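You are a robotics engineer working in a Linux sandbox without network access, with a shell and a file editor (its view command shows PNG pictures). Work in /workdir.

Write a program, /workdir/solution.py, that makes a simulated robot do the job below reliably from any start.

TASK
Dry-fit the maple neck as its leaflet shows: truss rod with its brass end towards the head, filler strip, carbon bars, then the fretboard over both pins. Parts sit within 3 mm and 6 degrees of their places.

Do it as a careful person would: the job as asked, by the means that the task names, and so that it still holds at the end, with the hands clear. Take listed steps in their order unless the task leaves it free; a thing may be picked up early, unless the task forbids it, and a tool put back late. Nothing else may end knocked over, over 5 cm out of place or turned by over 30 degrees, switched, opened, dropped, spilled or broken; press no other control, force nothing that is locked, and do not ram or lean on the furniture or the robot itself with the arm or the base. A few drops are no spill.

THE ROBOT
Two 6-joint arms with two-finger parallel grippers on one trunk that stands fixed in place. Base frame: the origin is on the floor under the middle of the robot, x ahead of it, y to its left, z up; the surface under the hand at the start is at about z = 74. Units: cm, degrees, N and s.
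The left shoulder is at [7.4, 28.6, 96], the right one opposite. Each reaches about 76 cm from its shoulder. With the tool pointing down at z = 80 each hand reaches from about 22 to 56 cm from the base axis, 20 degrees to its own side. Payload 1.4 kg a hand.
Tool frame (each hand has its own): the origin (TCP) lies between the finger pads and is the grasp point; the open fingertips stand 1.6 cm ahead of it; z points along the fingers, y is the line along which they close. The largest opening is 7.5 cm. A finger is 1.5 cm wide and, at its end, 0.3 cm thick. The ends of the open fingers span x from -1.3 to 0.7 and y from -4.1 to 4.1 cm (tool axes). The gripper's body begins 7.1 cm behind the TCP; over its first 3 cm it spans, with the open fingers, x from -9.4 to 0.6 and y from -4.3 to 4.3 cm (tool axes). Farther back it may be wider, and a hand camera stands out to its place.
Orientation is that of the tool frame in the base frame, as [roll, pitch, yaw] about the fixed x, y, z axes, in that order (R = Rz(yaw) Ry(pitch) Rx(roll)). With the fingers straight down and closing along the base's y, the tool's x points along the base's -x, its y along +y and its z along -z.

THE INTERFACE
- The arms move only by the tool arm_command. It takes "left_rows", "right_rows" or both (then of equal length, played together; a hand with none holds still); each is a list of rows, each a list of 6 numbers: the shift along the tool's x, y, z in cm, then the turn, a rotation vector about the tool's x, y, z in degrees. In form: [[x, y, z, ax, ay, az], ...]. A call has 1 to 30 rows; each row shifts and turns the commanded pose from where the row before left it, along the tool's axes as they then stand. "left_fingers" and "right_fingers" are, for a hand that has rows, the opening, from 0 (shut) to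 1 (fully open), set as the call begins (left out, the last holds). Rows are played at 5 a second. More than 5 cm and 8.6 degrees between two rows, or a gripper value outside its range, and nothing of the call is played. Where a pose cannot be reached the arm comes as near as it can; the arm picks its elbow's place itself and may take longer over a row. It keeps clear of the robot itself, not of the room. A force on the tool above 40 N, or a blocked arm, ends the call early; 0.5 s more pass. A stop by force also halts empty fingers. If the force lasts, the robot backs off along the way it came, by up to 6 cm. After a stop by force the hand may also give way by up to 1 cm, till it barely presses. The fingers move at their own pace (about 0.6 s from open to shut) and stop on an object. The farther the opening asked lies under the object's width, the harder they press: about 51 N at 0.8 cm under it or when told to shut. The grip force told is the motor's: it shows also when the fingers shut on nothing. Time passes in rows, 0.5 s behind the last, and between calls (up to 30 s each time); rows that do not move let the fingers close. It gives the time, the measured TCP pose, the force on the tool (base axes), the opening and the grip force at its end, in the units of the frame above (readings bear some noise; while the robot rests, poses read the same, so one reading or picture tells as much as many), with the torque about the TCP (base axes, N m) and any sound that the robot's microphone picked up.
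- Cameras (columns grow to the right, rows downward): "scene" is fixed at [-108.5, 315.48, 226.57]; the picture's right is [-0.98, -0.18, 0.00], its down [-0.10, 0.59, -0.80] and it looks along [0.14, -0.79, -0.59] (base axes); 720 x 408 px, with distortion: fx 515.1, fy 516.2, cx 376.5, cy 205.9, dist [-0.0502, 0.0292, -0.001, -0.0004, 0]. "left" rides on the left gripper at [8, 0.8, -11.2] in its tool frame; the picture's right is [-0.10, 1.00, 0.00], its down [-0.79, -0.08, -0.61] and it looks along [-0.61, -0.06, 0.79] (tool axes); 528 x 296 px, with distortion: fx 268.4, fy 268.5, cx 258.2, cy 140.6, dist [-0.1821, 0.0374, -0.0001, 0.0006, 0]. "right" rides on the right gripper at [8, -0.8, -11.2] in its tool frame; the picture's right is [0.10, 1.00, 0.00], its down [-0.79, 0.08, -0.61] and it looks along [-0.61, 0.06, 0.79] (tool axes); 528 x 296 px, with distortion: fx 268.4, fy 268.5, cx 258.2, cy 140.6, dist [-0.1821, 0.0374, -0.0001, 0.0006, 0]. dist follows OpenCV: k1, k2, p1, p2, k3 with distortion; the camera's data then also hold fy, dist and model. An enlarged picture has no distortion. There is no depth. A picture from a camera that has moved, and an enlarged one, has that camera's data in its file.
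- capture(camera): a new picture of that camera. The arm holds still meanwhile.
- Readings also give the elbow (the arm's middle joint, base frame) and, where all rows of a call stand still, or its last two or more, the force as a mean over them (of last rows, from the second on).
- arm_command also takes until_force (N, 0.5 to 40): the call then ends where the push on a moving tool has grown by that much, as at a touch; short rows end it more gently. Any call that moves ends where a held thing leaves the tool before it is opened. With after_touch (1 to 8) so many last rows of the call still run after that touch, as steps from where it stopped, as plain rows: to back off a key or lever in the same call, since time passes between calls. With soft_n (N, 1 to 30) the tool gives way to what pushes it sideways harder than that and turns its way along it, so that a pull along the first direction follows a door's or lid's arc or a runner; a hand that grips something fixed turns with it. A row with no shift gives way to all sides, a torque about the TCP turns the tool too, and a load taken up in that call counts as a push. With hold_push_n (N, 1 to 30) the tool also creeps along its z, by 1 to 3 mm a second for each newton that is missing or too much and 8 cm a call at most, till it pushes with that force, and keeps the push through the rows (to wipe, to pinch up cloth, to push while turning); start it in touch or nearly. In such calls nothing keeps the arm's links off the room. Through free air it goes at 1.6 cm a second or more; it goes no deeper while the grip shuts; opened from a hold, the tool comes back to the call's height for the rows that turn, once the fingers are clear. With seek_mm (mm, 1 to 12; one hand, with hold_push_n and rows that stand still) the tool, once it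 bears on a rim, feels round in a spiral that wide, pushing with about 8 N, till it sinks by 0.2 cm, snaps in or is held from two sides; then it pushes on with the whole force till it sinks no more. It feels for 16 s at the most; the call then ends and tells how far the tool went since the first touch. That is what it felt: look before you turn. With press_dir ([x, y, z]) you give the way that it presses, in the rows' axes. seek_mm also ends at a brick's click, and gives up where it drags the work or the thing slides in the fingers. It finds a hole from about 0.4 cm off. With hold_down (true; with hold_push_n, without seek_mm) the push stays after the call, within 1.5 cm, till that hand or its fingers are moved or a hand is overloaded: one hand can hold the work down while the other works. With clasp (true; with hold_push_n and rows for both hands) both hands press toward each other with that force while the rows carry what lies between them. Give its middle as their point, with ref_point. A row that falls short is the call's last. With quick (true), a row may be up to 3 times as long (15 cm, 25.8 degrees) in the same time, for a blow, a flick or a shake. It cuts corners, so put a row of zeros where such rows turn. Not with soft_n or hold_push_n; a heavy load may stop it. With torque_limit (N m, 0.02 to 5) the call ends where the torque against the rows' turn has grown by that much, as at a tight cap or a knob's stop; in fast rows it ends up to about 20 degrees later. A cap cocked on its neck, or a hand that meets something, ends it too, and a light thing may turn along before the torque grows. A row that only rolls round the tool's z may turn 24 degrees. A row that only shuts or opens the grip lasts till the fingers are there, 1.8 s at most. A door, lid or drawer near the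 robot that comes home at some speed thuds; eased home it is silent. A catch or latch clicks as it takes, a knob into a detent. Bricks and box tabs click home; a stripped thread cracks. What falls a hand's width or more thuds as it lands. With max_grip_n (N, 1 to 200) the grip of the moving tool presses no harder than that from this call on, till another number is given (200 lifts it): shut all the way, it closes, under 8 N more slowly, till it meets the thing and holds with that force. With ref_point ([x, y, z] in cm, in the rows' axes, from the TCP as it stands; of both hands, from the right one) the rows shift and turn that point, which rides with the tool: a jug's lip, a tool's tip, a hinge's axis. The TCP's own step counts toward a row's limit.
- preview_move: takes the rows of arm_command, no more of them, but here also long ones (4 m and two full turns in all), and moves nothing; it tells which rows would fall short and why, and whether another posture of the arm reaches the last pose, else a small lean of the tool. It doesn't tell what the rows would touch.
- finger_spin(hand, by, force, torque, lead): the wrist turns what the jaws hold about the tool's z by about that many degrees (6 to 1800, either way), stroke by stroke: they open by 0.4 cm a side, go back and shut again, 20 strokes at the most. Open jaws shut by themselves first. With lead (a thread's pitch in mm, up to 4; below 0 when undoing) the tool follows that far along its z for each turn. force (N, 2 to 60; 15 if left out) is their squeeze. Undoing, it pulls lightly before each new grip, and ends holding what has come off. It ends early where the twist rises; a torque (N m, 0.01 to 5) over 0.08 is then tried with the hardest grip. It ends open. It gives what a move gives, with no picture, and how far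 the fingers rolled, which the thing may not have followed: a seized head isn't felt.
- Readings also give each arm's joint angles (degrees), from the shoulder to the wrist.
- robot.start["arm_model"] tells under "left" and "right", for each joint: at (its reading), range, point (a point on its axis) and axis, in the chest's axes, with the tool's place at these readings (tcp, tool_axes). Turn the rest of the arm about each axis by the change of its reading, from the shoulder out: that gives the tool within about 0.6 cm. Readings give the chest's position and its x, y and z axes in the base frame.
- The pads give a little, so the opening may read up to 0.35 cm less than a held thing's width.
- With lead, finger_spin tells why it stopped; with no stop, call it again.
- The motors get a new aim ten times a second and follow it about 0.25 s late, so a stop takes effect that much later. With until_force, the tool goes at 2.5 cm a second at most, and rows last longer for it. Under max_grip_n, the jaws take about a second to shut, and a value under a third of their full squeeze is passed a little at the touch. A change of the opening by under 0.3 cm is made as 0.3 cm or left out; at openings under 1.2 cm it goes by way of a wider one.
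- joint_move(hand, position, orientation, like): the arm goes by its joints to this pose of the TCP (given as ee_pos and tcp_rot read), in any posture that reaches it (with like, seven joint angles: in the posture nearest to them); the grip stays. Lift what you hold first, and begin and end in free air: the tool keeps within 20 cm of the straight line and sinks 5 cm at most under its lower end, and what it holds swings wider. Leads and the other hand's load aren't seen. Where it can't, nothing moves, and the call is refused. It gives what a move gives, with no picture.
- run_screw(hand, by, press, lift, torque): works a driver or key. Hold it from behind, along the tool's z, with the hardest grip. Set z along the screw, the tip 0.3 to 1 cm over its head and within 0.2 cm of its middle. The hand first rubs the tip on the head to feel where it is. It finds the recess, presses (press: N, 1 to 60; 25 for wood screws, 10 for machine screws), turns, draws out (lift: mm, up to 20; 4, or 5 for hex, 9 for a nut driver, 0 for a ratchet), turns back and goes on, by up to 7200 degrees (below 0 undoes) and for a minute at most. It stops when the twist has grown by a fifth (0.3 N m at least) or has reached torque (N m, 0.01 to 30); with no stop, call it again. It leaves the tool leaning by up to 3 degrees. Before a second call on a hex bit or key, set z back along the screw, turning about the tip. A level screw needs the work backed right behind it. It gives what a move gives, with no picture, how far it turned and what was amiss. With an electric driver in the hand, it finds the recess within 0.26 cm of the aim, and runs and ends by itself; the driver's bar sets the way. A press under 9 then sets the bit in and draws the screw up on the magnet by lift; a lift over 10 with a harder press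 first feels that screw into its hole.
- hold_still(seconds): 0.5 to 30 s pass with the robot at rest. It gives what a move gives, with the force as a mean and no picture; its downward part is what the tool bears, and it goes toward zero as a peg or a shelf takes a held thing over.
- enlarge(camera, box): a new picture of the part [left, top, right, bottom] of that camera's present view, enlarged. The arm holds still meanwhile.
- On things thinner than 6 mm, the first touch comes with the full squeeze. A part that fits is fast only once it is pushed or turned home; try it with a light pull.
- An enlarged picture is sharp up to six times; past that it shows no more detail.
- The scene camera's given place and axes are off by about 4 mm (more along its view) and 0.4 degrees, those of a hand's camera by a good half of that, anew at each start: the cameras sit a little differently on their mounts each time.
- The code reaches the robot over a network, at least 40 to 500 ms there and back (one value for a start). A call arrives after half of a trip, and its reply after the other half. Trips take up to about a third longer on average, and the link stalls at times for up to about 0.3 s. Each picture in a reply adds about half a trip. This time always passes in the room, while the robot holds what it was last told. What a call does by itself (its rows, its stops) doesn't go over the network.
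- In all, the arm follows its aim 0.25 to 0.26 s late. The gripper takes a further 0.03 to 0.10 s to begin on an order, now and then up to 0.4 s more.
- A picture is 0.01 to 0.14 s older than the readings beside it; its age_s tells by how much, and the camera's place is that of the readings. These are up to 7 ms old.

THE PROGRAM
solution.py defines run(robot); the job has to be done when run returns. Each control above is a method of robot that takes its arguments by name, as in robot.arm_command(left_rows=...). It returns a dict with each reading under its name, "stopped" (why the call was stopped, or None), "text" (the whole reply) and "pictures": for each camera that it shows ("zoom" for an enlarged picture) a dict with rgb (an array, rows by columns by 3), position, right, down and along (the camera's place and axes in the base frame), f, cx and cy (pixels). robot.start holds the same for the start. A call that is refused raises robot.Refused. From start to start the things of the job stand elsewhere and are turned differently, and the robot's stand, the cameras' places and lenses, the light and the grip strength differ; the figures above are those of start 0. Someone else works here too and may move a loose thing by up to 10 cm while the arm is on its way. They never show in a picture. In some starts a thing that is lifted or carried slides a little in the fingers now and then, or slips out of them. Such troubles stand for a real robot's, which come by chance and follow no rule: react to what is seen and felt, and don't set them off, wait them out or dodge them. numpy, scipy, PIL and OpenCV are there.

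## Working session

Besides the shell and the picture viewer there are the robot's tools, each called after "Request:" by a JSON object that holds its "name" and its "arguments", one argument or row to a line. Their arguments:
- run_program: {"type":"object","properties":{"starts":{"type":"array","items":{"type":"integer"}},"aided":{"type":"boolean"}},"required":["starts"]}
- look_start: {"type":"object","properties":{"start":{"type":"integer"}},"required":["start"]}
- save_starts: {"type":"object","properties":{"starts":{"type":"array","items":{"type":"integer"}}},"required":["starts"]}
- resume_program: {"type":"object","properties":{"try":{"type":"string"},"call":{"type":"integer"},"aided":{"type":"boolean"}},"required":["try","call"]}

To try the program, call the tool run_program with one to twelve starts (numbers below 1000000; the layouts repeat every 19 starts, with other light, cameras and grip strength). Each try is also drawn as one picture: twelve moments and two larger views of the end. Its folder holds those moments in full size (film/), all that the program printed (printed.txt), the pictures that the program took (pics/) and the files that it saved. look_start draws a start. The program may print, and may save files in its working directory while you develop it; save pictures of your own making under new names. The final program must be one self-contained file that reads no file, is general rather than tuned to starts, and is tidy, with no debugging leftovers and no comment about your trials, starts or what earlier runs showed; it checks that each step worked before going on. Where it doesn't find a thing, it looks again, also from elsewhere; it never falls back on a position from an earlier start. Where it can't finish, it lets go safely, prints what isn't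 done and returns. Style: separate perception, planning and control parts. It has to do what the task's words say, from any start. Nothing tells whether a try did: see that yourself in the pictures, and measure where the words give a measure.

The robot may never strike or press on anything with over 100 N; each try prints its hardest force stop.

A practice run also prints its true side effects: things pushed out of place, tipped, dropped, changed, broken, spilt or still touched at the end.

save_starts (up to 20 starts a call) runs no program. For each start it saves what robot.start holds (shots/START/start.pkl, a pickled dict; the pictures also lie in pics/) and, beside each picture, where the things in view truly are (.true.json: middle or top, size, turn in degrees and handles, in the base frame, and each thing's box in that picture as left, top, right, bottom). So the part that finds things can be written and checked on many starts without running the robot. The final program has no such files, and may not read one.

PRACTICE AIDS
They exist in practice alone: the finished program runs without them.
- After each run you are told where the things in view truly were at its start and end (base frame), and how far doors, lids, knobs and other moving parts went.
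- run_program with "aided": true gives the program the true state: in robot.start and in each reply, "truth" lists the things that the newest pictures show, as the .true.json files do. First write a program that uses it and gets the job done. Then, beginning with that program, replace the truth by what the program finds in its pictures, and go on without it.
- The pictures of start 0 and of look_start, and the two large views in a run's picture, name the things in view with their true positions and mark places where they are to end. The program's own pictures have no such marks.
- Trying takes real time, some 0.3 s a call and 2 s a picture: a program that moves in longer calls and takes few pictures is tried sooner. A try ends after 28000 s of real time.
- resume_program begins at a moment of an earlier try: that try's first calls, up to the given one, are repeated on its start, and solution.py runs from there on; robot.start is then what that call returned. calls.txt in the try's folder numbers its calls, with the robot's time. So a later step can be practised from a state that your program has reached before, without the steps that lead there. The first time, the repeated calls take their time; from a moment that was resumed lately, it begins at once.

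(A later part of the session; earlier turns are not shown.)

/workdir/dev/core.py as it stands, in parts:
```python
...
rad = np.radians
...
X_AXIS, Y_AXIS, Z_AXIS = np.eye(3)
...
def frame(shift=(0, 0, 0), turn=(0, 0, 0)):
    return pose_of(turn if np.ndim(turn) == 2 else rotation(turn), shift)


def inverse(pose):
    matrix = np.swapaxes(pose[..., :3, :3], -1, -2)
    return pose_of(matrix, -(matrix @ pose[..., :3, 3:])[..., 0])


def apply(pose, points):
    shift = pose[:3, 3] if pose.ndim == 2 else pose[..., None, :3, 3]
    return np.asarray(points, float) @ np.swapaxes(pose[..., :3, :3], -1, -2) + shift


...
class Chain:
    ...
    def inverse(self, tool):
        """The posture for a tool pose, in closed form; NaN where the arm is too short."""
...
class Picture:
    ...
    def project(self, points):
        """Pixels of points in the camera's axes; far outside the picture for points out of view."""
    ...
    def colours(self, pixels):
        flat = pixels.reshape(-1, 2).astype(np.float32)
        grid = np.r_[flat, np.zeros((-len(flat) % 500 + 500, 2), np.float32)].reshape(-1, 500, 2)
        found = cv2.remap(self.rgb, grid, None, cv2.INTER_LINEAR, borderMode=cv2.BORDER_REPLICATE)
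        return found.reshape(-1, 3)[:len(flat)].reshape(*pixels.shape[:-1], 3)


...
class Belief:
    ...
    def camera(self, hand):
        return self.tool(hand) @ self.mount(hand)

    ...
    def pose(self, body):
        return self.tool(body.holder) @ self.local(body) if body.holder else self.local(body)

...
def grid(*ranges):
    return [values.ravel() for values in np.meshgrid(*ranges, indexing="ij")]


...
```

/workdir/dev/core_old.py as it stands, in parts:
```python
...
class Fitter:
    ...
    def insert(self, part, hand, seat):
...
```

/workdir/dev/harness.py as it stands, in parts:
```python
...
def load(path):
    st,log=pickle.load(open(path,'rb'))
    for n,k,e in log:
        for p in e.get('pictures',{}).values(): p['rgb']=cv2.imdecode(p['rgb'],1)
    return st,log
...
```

View /workdir/v/s.png

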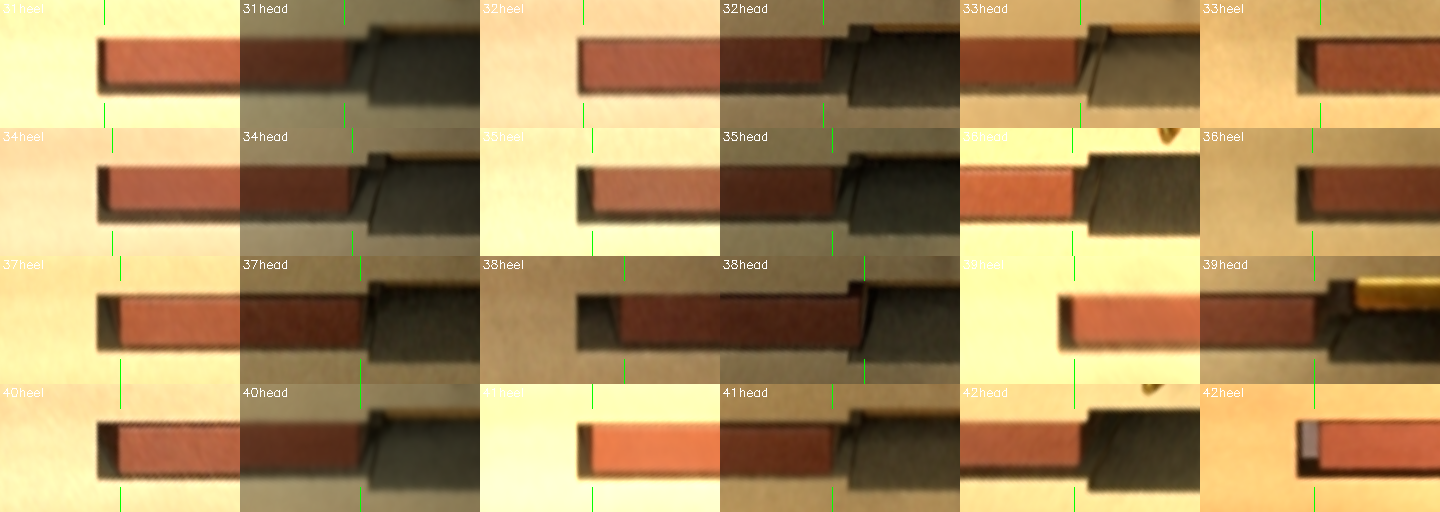

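```bash
cd /workdir && cat > /tmp/g.py <<'EOF'
import sys; sys.path.insert(0,'/workdir/dev')
from harness import *
NECK={31:(44,-10,-90),32:(49,-5,-90),33:(44,-5,-90),34:(44,-10,-90),35:(49,-5,-90),36:(54,0,-90),37:(54,-10,-90),38:(44,0,-90),39:(38.2,-31.1,-135),40:(49,-10,-90),41:(49,-5,-90),42:(38.2,17,-45)}
for s in range(31,43):
    for hand,B,T in pickle.load(open(f'/tmp/fil_{s}.pkl','rb')):
        neck,f=B.bodies[0],B.bodies[2]
        N=frame((*NECK[s][:2],77.4),rad(NECK[s][2])*Z_AXIS); tx=apply(inverse(N),T[0]['centre'])[0]
        e=np.sign(apply(inverse(B.pose(neck)),B.camera(hand)[:3,3])[0]); pic=B.arms[hand].picture
        xs=e*np.arange(-1.5,1.5,.02); x,y=grid(xs,(-.1,0,.1,.2) if 0 else (-.15,0,.15))
        px=pic.project(apply(inverse(B.camera(hand))@B.pose(neck),np.c_[x+e*20.3,y,0*x-.05]))
        c=pic.colours(px).reshape(-1,3,3).mean(axis=1); o=[]
        for prof in (c[:,0],c[:,0]-c[:,1],np.log(c[:,0]+10)-np.log(c[:,1]+10),np.log(c[:,0]+30)-np.log(c[:,1]+30)):
            d=prof[:-6]-prof[6:]; o.append(xs[3:-3][d.argmax()]-tx)
        print(s,'head' if e>0 else 'heel','true %.2f'%tx,np.array(o),end=' | ')
    print()
EOF
python3 /tmp/g.py
```

```text
31 heel true -0.20 [ 0.04  0.04 -0.06 -0.04] | 31 head true -0.20 [0.02 0.02 0.06 0.04] | 
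32 heel true -0.20 [ 0.04 -0.   -0.06 -0.06] | 32 head true -0.20 [ 0.   -0.02  0.02  0.  ] | 
33 head true 0.00 [-0.06 -0.06 -0.02 -0.02] | 33 heel true 0.00 [-0.04 -0.04 -0.12 -0.1 ] | 
34 heel true -0.10 [-0.02 -0.02 -0.1  -0.1 ] | 34 head true -0.10 [-0.04 -0.04  0.   -0.02] | 
35 heel true -0.10 [ 0.02  0.02 -0.04 -0.04] | 35 head true -0.10 [0.02 0.02 0.04 0.04] | 
36 head true -0.10 [0.   0.   0.06 0.06] | 36 heel true -0.10 [-0.   -0.   -0.02 -0.02] | 
37 heel true 0.00 [-0.   -0.   -0.06 -0.06] | 37 head true 0.00 [0.02 0.   0.02 0.02] | 
38 heel true 0.30 [-0.04 -0.06 -0.08 -0.08] | 38 head true 0.30 [-0.04 -0.04  0.   -0.02] | 
39 heel true -0.07 [ 0.01 -0.01 -0.11 -0.09] | 39 head true -0.07 [-0.03 -0.01  0.05  0.03] | 
40 heel true 0.00 [-0.   -0.02 -0.1  -0.08] | 40 head true 0.00 [-0.02 -0.02  0.02  0.  ] | 
41 heel true -0.10 [-0.   -0.   -0.06 -0.04] | 41 head true -0.10 [-0.02  0.    0.04  0.02] | 
42 head true -0.07 [0.05 0.05 0.13 0.11] | 42 heel true -0.07 [0.09 0.05 0.03 0.03] | 
```

```bash
cd /workdir/dev; ls; wc -l c*.py; cat c5*.py c6*.py
```

```text
__pycache__
ba0.pkl
ba0.py
ba1.pkl
ba1.py
board0.pkl
build.py
c1_geom.py
c2_models.py
c3_vision.py
c4_belief.py
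c5_find.py
c6_plan.py
c7_control.py
c8_survey.py
c9_job.py
cc.py
collect.py
core.py
core_old.py
dbg.py
ed.py
err0.py
ev.py
fin.py
final.py
fit0.py
gp.py
harness.py
init.pkl
jc.py
kin.py
lay.py
lib.py
ml.py
neckpics.pkl
o1.py
o2.py
o3.py
o4.py
o5.py
o6.py
o7.py
old_job.txt
raw.py
rp.py
sh.py
sol_board.py
sol_drop.py
sol_stub.py
t1.py
t2.py
t3.py
t4.py
t5.py
t6.py
t7.py
tr.py
tx.py
vis.py
   199 c1_geom.py
   157 c2_models.py
   172 c3_vision.py
   269 c4_belief.py
   144 c5_find.py
   259 c6_plan.py
   164 c7_control.py
   232 c8_survey.py
   497 c9_job.py
    16 cc.py
    19 collect.py
  2093 core.py
  1272 core_old.py
  5493 total


# ======================================================================================
# Perception 3: finding the things in a view from above, made from the pictures
# ======================================================================================

class TopView:
    """Log colours of the table as seen from above, for things at a given height. Rows go along y, columns along x."""

    CELL = 0.23
    CORNER = np.array([5.0, -72.0])
    SHAPE = (628, 348)

    def __init__(self, height):
        rows, columns = np.indices(self.SHAPE)
        self.points = np.dstack([self.CORNER + self.CELL * np.dstack([columns, rows]), np.full(self.SHAPE, height)])
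        self.colour = np.zeros((*self.SHAPE, 3), np.float32)
        self.detail = np.zeros(self.SHAPE, np.float32)

    def add(self, picture, camera, hidden):
        """Each place keeps the colour of the picture that shows it in most detail."""
        points = apply(inverse(camera), self.points)
        pixels = picture.project(points)
        coarse = points[2::4, 2::4]
        covered = hidden(coarse.reshape(-1, 3)).reshape(coarse.shape[:2])
        covered = cv2.resize(covered.astype(np.float32), self.SHAPE[::-1]) > 0
        detail = picture.focal[0] * (camera[2, 3] - self.points[0, 0, 2]) / (points ** 2).sum(axis=2)
        detail *= picture.contains(pixels, 1) & ~covered & (detail > 2.6)
        colour = np.log(picture.colours(pixels) + 10)
        green = (detail > 0) & (colour[..., 1] > colour[..., 0] - 0.02) & (colour @ [0.5, -1, 0.5] < -0.1)
        if green.sum() > 500:
            colour -= np.median(colour[green], axis=0)  # relative to the table, so that the light's tint drops out
            better = detail > self.detail
            self.colour[better], self.detail[better] = colour[better], detail[better]

    def colours_at(self, pose, points):
        cells = np.rint((apply(pose, points)[:, 1::-1] - self.CORNER[::-1]) / self.CELL).astype(int)
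        return self.colour[tuple(np.clip(cells, 0, np.subtract(self.SHAPE, 1)).T)]

    def sweep(self, pattern, length, count):
        """The best places for a long straight thing, as (score, pose); pattern rates its cross-section from 0 to 1."""
        seen = (self.detail > 0).astype(np.float32)
        if not seen.any():
            return []
        centre, radius = cv2.minEnclosingCircle(cv2.convexHull(cv2.findNonZero(seen)))
        size, cells = 2 * int(radius) + 41, int(length / self.CELL) | 1
        found = []
        for angle in rad(np.arange(0, 180, 1.5)):
            turn = rotation(angle * Z_AXIS)[:2, :2]
            warp = np.c_[turn, centre - turn @ [size // 2, size // 2]]
            values, known = (cv2.warpAffine(layer, warp, (size, size), flags=cv2.INTER_LINEAR | cv2.WARP_INVERSE_MAP)
                             for layer in (self.colour, seen))
            rating = np.clip(pattern(*cv2.split(cv2.blur(values, (5, 1)))), 0, 1)
            rating = (cv2.dilate(rating, np.ones((3, 1))) - 0.4) * (cv2.erode(known, np.ones((7, 5))) > 0.99)
            inner, outer = (cv2.boxFilter(rating, -1, (n, 1), normalize=False) for n in (cells, cells + 16))
            score = cv2.blur((2 * inner - outer) / (0.6 * cells), (3, 3))
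            for _ in range(count):
                _, top, _, (column, row) = cv2.minMaxLoc(score)
                score[max(row - 7, 0):row + 8] = -1
                place = self.CORNER + self.CELL * warp @ [column, row, 1]
                found.append((top, frame((*place, self.points[0, 0, 2]), angle * Z_AXIS)))
        best = []
        for score, pose in sorted(found, key=lambda item: -item[0]):
            if score > 0.15 and len(best) < count and not any(overlap(pose, other, length) for _, other in best):
                best.append((score, pose))
        return best


def overlap(pose, other, length):
    """Whether two long things would lie along one another."""
    points = apply(inverse(other) @ pose, np.linspace(-0.5, 0.5, 21)[:, None] * length * X_AXIS)
    return ((np.abs(points[:, 1]) < 1.1) & (np.abs(points[:, 0]) < length / 2)).mean() > 0.3


def reversed_pose(pose):
    return pose @ frame(turn=np.pi * Z_AXIS)


def resting_poses(part, pose):
    """The ways in which a fallen part may have come to rest about here, each with a handicap if it is a rare one."""
    centre, level = apply(pose, -part.height / 2 * Z_AXIS), rotation(heading(pose) * Z_AXIS)
    floors = [NECK_HEIGHT] if centre[2] > TABLE_Z + NECK_HEIGHT - 0.6 else [REST_HEIGHT, 0]
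    rolls = {"board": (0, 15, -15), "filler": (0, 30, -30)}.get(part.kind, (0, 30, -30, 55, -55, 90))
    for floor, roll in itertools.product(floors, rad(rolls)):
        height = TABLE_Z + floor + (part.height * np.cos(roll) + part.width * abs(np.sin(roll))) / 2
        resting = frame((*centre[:2], height), level @ rotation(roll * X_AXIS)) @ frame(part.height / 2 * Z_AXIS)
        yield resting, 15 * (floor == 0) + 15 * (roll > rad(80))


def aside(layer, cells):
    return np.roll(layer, cells, axis=0)


def ridge(layer, cells=5):
    return layer - np.maximum(aside(layer, cells), aside(layer, -cells))


def neck_pattern(red, green, blue):
    """Three dark channels between four bright lands."""
    groove = ridge(-(red + green) / 2, 3)
    return np.minimum(groove, np.minimum(aside(groove, 6), aside(groove, -6))) / 0.15


def rod_pattern(red, green, blue):
    return np.minimum(ridge(blue - red), blue - red - 0.15) / 0.25


def filler_pattern(red, green, blue):
    return np.minimum(ridge(red - green), red - green - 0.25) / 0.2


def bar_pattern(red, green, blue):
    """Black, or grey where it mirrors the light, and not the shaded side of something coloured."""
    colour = cv2.dilate(np.maximum(red - green - 0.5, blue - red - 0.45), np.ones((5, 1)))
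    return np.minimum(np.maximum(ridge(-green) / 0.25, ridge(blue - green) / 0.09), -colour / 0.08)


def board_pattern(red, green, blue):
    tint = (red + blue) / 2 - green
    inside = np.minimum(aside(tint, 8), aside(tint, -8))
    return np.minimum(inside - np.maximum(aside(tint, 16), aside(tint, -16)) + 0.04, inside - 0.12) / 0.12


def candidates(view, kind, ahead=X_AXIS):
    """The poses at which a thing of this kind may lie, the likeliest first. It points ahead unless it shows otherwise."""
    pattern, length, count, least = {
        "neck": (neck_pattern, 37.2, 2, 0.15), "rod": (rod_pattern, 38.1, 2, 0.4), "filler": (filler_pattern, 40.6, 3, 0.4),
        "bar": (bar_pattern, 37.0, 6, 0.4), "board": (board_pattern, NECK_LENGTH, 2, 0.35)}[kind]
    poses = [pose if pose[:3, 0] @ ahead > 0 else reversed_pose(pose)
             for score, pose in view.sweep(pattern, length, count) if score > least]
    patch = np.array([(x, y, 0) for x in (-0.3, 0, 0.3) for y in (-0.3, 0, 0.3)])

    def brass(pose):
        return np.sort(view.colours_at(pose, 2 * patch + (NUT_X - SLEEVE_X) * X_AXIS) @ YELLOWER)[-3:].mean()

    def dots(pose):
        return np.mean([view.colours_at(pose, patch + (*dot, 0))[:, 2].max() for dot in DOTS])

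    if kind == "rod":
        poses = [reversed_pose(pose) if brass(reversed_pose(pose)) > brass(pose) + 0.2 else pose for pose in poses]
        return [pose @ frame(-SLEEVE_X * X_AXIS) for pose in poses]
    if kind == "board":
        return [max(pose, reversed_pose(pose), key=dots) for pose in poses]
    return poses


# ======================================================================================
# Planning: postures, routes, viewpoints and grips
# ======================================================================================

OPENING = 2.2   # the fingers come down on a part this much wider than it is
HOOK_GAP = 0.6  # shut fingers that are to pull on an edge come down this far behind it


def other(hand):
    return HANDS[hand == "left"]


def grid(*ranges):
    return [values.ravel() for values in np.meshgrid(*ranges, indexing="ij")]


class Planner:
    def __init__(self, belief, neck):
        self.belief, self.neck = belief, neck
        self.guard_gap = 2.7  # the robot stops an arm whose spheres come about this near the other's

    # ---- postures

    def posture(self, hand, tool):
        """The posture at which the tool truly has this pose; NaN where it is out of reach."""
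        chain = self.belief.arms[hand].chain
        joints = true = chain.inverse(tool)
        for _ in range(2):
            joints = joints + true - self.belief.true_joints(hand, joints)
        usable = (chain.room(joints).min(axis=-1) > 0) & (true[..., 2] > chain.low[2] - rad(5))
        return np.where(usable[..., None], joints, np.nan)

    def strain(self, hand, joints):
        """A cost that rises near the joints' limits and near the trunk; infinite for postures that cannot be used."""
        chain = self.belief.arms[hand].chain
        gap = np.nan_to_num(self.trunk_gap(chain.balls(joints)), nan=-1)
        cost = np.exp(-chain.room(joints) / rad([8, 8, 7, 5, 8, 5])) @ [1, 1, 6, 1, 1, 1] + np.exp(-gap)
        return np.where(gap > -1.8, cost, np.inf)  # the spheres are generous

    def parked(self, hand):
        return self.posture(hand, frame((28, 28 if hand == "left" else -28, 97), pointing_down(0)))

    def out_of_the_way(self, hand, others):
        """Postures high up at the arm's own side, the best first, that leave room for the other arm at any of its."""
        x, y, z, facing, lean = grid((18, 23, 28), (22, 28, 34, 40), (97, 103), rad([-30, 0, 30]), rad([0, 25]))
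        joints = self.posture(hand, pose_of(pointing_down(facing, lean), np.c_[x, y if hand == "left" else -y, z]))
        joints = joints[np.isfinite(self.strain(hand, joints))]
        joints = joints[self.room_gap(self.balls(hand, joints)) > 0]
        cost = self.strain(hand, joints) + 3 * np.exp(-self.arm_gap(hand, joints, others) / 2)
        return joints[np.argsort(cost + np.abs(joints - self.parked(hand)).max(axis=1))]

    def small_step(self, hand, points, shift, tolerance, wrist_only=False):
        """Joint turns that shift a held part's end (x, y, z) and its middle (y, z), given in the neck's axes.

        Each turn errs by a share of itself. The shoulder and the elbow also stick and jump, most when they turn back,
        so they take part only where the other joints alone would do worse. The part's roll is left nearly free.
        """
        arm = self.belief.arms[hand]
        twists, axes = arm.chain.twists(self.belief.true_joints(hand)), self.belief.pose(self.neck)[:3, :3].T
        at_end, at_middle = (axes @ (twists[:3] - skew(point) @ twists[3:]) for point in points)
        rates = np.r_[at_end, at_middle[1:], axes[:1] @ twists[3:]] / np.r_[tolerance, rad(2.5)][:, None]
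        wanted, effect = np.r_[np.divide(shift, tolerance), np.zeros(7)], np.linalg.norm(rates, axis=0)
        options = []
        for sticky in ([(0, 0)] if wrist_only else itertools.product((0, 1), repeat=2)):
            system = np.r_[rates * np.r_[1, sticky, 1, 1, 1], np.diag(0.08 * effect)]
            turns = np.linalg.lstsq(system, wanted, rcond=None)[0]
            jumps = (effect * rad(np.where(turns * arm.side < 0, 0.3, 0.15)))[1:3] * sticky
            options.append((np.sum((system @ turns - wanted) ** 2) + jumps @ jumps, turns))
        return min(options, key=lambda option: option[0])[1]

    # ---- room

    def balls(self, hand, joints=None):
        """Spheres round the arm and what it holds."""
        chain, true = self.belief.arms[hand].chain, self.belief.true_joints(hand, joints)
        balls = [chain.balls(true)]
        for body in self.belief.held(hand):
            centres = apply(chain.forward(true) @ self.belief.local(body), body.axis())
            balls.append(np.concatenate([centres, np.full_like(centres[..., :1], 1 + body.width / 2)], axis=-1))
        return np.concatenate(balls, axis=-2)

    def arm_gap(self, hand, joints, others):
        """The spare room between this arm at each posture and the other arm at any of its.

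        It has to be there both truly and by the readings, which the robot's own guard goes by.
        """
        read, others_read = self.belief.arms[hand].chain.balls(joints), self.belief.arms[other(hand)].chain.balls(others)
        read[..., :9, 3] += 1.4  # the arms' links count as thicker there
        others_read[..., :9, 3] += 1.4
        return np.minimum(clearance(self.balls(hand, joints), self.balls(other(hand), others)) - 0.7,
                          clearance(read, others_read) - self.guard_gap)

    @staticmethod
    def trunk_gap(balls):
        return np.min([solid.distance(balls[..., 8:, :3]) - balls[..., 8:, 3] for solid in TRUNK], axis=(0, -1))

    def outward(self):
        """The sign of the neck's y on the side away from the robot."""
        return -np.sign(inverse(self.belief.pose(self.neck))[1, 3])

    def room_gap(self, balls):
        """How far the spheres stay above the things, and short of the leaflet and of the room beyond the head."""
        if self.neck.anchor is None:
            return (balls[..., 2] - balls[..., 3]).min(axis=-1) - TABLE_Z - 10
        x, y, z = np.moveaxis(apply(inverse(self.belief.pose(self.neck)), balls[..., 6:, :3]), -1, 0)
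        return (np.minimum(np.minimum(z - 3.5, 14 - self.outward() * y), 39 - x) - balls[..., 6:, 3]).min(axis=-1)

    def hand_gap(self, tools, opening):
        """How far the fingers and the camera stay from the neck and its jig at these tool poses."""
        outline = [np.linspace(*solid.corners.reshape(2, 4, 3), 3).reshape(-1, 3) + side * opening / 2 * Y_AXIS
                   for side in FINGERS for solid in FINGERS[side]]
        points = apply(inverse(self.belief.pose(self.neck)) @ tools, np.concatenate([*outline, HAND_CAMERA.corners]))
        return np.min([solid.distance(points).min(axis=-1, initial=np.inf) for solid in self.neck.shape.solids], axis=0)

    def route(self, hand, goal):
        """Postures that lead to the goal clear of the other arm, the trunk and the room; None if there are none."""
        here, chain = self.belief.joints(hand), self.belief.arms[hand].chain
        tools = chain.forward(self.belief.true_joints(hand, np.array([here, goal])))
        ups = list(self.posture(hand, frame((-4, 0, 6)) @ tools))
        ways = [[], ups[:1], ups[1:], ups]
        if self.belief.held(hand):  # a long part turns round high up, in the open
            places = apply(self.belief.pose(self.neck), [(x, self.outward() * y, 16) for y in (-8, -4, -12) for x in (0, -8, 8)])
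            ways += [list(self.posture(hand, pose_of(tools[:, :3, :3], place))) for place in places]
        else:
            ways += [[self.parked(hand)], [ups[0], self.parked(hand), ups[1]]]
        for way in ways:
            way = np.array([here, *way, goal])
            if np.isnan(way).any():
                continue
            joints = np.linspace(way[:-1], way[1:], 14, axis=1).reshape(-1, 6)
            balls, arm_gaps = self.balls(hand, joints), self.arm_gap(hand, joints, self.belief.joints(other(hand)))
            gaps = np.array([self.trunk_gap(balls), self.trunk_gap(chain.balls(joints)), self.room_gap(balls)])
            if (arm_gaps.min() > min(0, arm_gaps[0] - 0.3)
                    and (gaps.min(axis=1) > np.minimum(0, np.minimum(gaps[:, 0], gaps[:, -1]) - 0.7)).all()):
                return list(way[1:])
        return None

    # ---- viewpoints

    def viewpoints(self, hand, targets, bearings, others, distance, elevation):
        """Postures, the best first, whose camera sees the first two targets, and if possible the others.

        They stay in sight at any of the other arm's postures.
        """
        far, high, around, aside, tilt = grid(distance * np.array([1, 1.15, 1.35, 1.6, 1.9]), rad(np.arange(25, 76, 10)),
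                                              rad(np.arange(0, 360, 15)), rad([-24, -12, 0, 12, 24]), rad([14, 19, 24]))
        off = np.abs((around[:, None] - bearings + np.pi) % (2 * np.pi) - np.pi).min(axis=1)
        cost = 2 * (far / distance - 1) + np.abs(high - rad(elevation)) / rad(30) + (off / rad(50)) ** 2 + np.abs(aside)
        eyes = targets[0] + far[:, None] * np.c_[np.cos(high) * np.cos(around), np.cos(high) * np.sin(around), np.sin(high)]
        turns = pointing_down(around + np.pi + aside, np.arctan(np.cos(aside) / np.tan(high)) - tilt)
        mount, lens = self.belief.mount(hand), self.belief.arms[hand].lens
        tools = pose_of(turns, eyes - turns @ mount[:3, 3])
        pixels = lens.project(apply(inverse(tools @ mount), targets))
        past_fingers = pixels[..., 1] < lens.project(apply(inverse(mount), (TIP_X[1], 0, TIP_Z)))[1]
        unseen = ~(lens.contains(pixels, 14) & past_fingers).T
        joints = self.posture(hand, tools)
        cost += self.strain(hand, joints) + np.abs(np.nan_to_num(joints) - self.belief.joints(hand)).max(axis=1) / 8
        cost[unseen[:2].any(axis=0)] = np.inf
        best = np.argsort(cost)[:min(np.isfinite(cost).sum(), 1500)]
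        avoid = self.balls(other(hand), others)[..., :21, :]
        sights = [np.linspace(eyes[best], target, 10, axis=1)[:, :-1] for target in targets]
        blocked = np.array([clearance(np.dstack([sight, 0 * sight[..., :1]]), avoid) < -1 for sight in sights])
        blocked |= unseen[:, best] | [BEAM.blocks(target, eyes[best], 1) for target in targets]
        gap = self.arm_gap(hand, joints[best], others)
        cost = cost[best] + 0.5 * blocked.sum(axis=0) + np.exp(1 - gap)
        good = (self.room_gap(self.balls(hand, joints[best])) > 0) & (gap > 1) & ~blocked[0]
        return joints[best[good]][np.argsort(cost[good])]

    # ---- grips

    @staticmethod
    def grips(part, x, facing, lean, roll, depth):
        """Tool poses in the part's frame, at which the higher fingertip reaches this deep below the part's top."""
        turns = pointing_down(facing, lean, roll)
        tip = turns @ [np.mean(TIP_X), 0, TIP_Z]
        corner = np.abs(turns[:, 2, 0]) * np.ptp(TIP_X) / 2
        tip_z = corner - depth - part.width / 2 * np.abs(np.tan(roll))
        pad = tip - turns[:, :, 2] * ((tip_z + part.depth / 2) / turns[:, 2, 2])[:, None]
        return pose_of(turns, np.c_[x - pad[:, 0], -pad[:, 1], tip_z - tip[:, 2]])

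    @staticmethod
    def righting(part, pose):
        """How a strip that leans far over is to turn about its lowest edge, in its own frame, as the pads close on it."""
        roll = roll_of(pose)
        edge = np.array([0, -np.sign(roll) * part.width / 2, -part.height])
        return turned_about(edge, rotation((np.clip(roll, -rad(25), rad(25)) - roll) * X_AXIS))

    def choose_grip(self, part, pose):
        """The cost, hand and grip that take the part at this pose with most ease, and can set it on its seat if any can.

        The board may lie beyond the reach of a square grip, so askew ones count too, at a price. They go as deep as
        the table allows, and serve only to bring it nearer.
        """
        wide = part.kind == "board"
        shifts, yaws, rolls = ((np.arange(-6, 7, 2), np.arange(-9, 10, 3), np.arange(-10, 11, 2.5)) if wide
                               else (np.arange(-4, 5, 2), [0], [-6, 0, 6]))
        facing, lean, shift, yaw, roll = grid((0, np.pi), rad(np.arange(-25, 46, 5)), shifts, rad(yaws), rad(rolls))
        askew = wide & ((roll != 0) | (yaw != 0))  # a strip just rolls along with the pads
        room = pose[2, 3] - TABLE_Z - 0.15 - (part.width + 0.7) * np.abs(np.tan(roll))
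        depth = np.where(askew, np.minimum(room, 0.9), part.depth)
        grips = self.grips(part, part.balance + shift, facing + yaw, lean, roll, depth)
        price = (lean / rad(35)) ** 2 + np.abs(shift) / (1.5 if wide else 5) + np.where(askew, np.where(room > 0.5, 2, np.inf), 0)
        price += np.abs(yaw) / rad(2.5) + np.abs(roll) / rad(4) + (roll / rad(7)) ** 4 / 3
        seat, best = self.belief.pose(self.neck) @ frame((*part.seat[:2], 1)), (np.inf, None, None)
        for hand in HANDS:
            # An arm that reaches along the neck has the least fine control over a part's place along it.
            along = unit((seat[:3, 3] - self.belief.arms[hand].chain.points[0]) * [1, 1, 0]) @ seat[:3, 0]
            cost = price + along ** 4 + self.strain(hand, self.posture(hand, pose @ grips))
            chosen = np.argsort(cost)[:min(np.isfinite(cost).sum(), 600)]
            chosen = chosen[self.hand_gap(pose @ grips[chosen], part.width + OPENING) > 0.3][:150]
            if len(chosen):
                joints = self.posture(hand, np.array([raised(seat, -1), raised(seat, 4), raised(pose, 3)]) @ grips[chosen, None])
                cost = cost[chosen] + np.minimum(self.strain(hand, joints), (10, 10, 3)).sum(axis=1) / 2
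                cost += 3 * np.exp(np.fmin(rad(35) - joints[:, 0, 2], 0) / rad(12))  # fine steps need a bent elbow
                best = min(best, (cost.min(), hand, grips[chosen[cost.argmin()]]), key=lambda item: item[0])
        return best

    def choose_swing(self, board):
        """Where to pull on the board's far edge, and its pose afterwards, if that makes it easier to take.

        Pulled on one side, it swings about its rest's support on the other, till its end is close to the jig.
        """
        pose = self.belief.pose(board)
        cost, swing = self.choose_grip(board, pose)[0] - 0.5, (None, None)
        if cost < 2.5:
            return swing
        far = -np.sign(inverse(pose)[1, 3])
        for side in (-1, 1):
            swung = pose @ turned_about(-side * SUPPORT_X * X_AXIS, rotation(np.outer(rad(np.arange(1, 17)), -0.5 * side * far * Z_AXIS)))
            ends = apply(inverse(self.belief.pose(self.neck)) @ swung, [(20 * side, -far * (2.63 - 0.28 * side), 0)])[:, 0]
            for new_pose in swung[np.abs(ends[:, 1]) > JIG_HALF_WIDTH + 0.1][-1:]:
                new_cost = self.choose_grip(board, new_pose)[0]
                if new_cost < cost:
                    cost, swing = new_cost, ((9 * side, far * (2.63 - 0.13 * side)), new_pose)
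        return swing

    def choose_hook(self, board, point):
        """The hand, and the pose in the board's frame, at which the shut fingers stand just behind this point of its edge."""
        facing, yaw, lean, roll = grid((0, np.pi), rad(np.arange(-30, 31, 10)), rad(np.arange(-30, 31, 6)), rad(np.arange(-40, 41, 4)))
        turns, far = pointing_down(facing + yaw, lean, roll), np.sign(point[1])
        ends = np.array([FINGERS[side][0].corners.reshape(2, 4, 3) for side in FINGERS])
        outline = np.linspace(ends[:, 0], ends[:, 1], 12).reshape(-1, 3) @ np.swapaxes(turns, 1, 2)
        height = -0.9 - outline[..., 2].min(axis=1)
        inner = np.where(outline[..., 2] + height[:, None] < 0, far * outline[..., 1], np.inf).min(axis=1)
        hooks = pose_of(turns, np.c_[point[0] - TIP_Z * turns[:, 0, 2], point[1] + far * (HOOK_GAP - inner), height])
        bulk = np.r_[FINGERS[1][-1].corners, FINGERS[-1][-1].corners, GRIPPER_BODY.corners, HAND_CAMERA.corners]
        price = (lean / rad(30)) ** 2 + (roll / rad(22)) ** 2 + (yaw / rad(30)) ** 2
        price[apply(hooks, bulk)[..., 2].min(axis=1) < 1] = np.inf
        costs = np.array([price + self.strain(hand, self.posture(hand, self.belief.pose(board) @ hooks)) for hand in HANDS])
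        hand, index = np.unravel_index(costs.argmin(), costs.shape)
        return (HANDS[hand], hooks[index]) if np.isfinite(costs.min()) else (None, None)

    def over(self, hand, tool, height):
        """A posture about this far over a tool pose, drawn in toward the shoulder if the arm would be too straight."""
        inward, shifts = unit((self.belief.arms[hand].chain.points[0] - tool[:3, 3]) * [1, 1, 0]), np.arange(0, 3, 0.1)
        joints = self.posture(hand, pose_of(np.eye(3), height * Z_AXIS + shifts[:, None] * inward) @ tool)
        return joints[np.argmax(joints[:, 2] > np.where(shifts < 0.2 * height - 0.3, rad(42), 0))]
```

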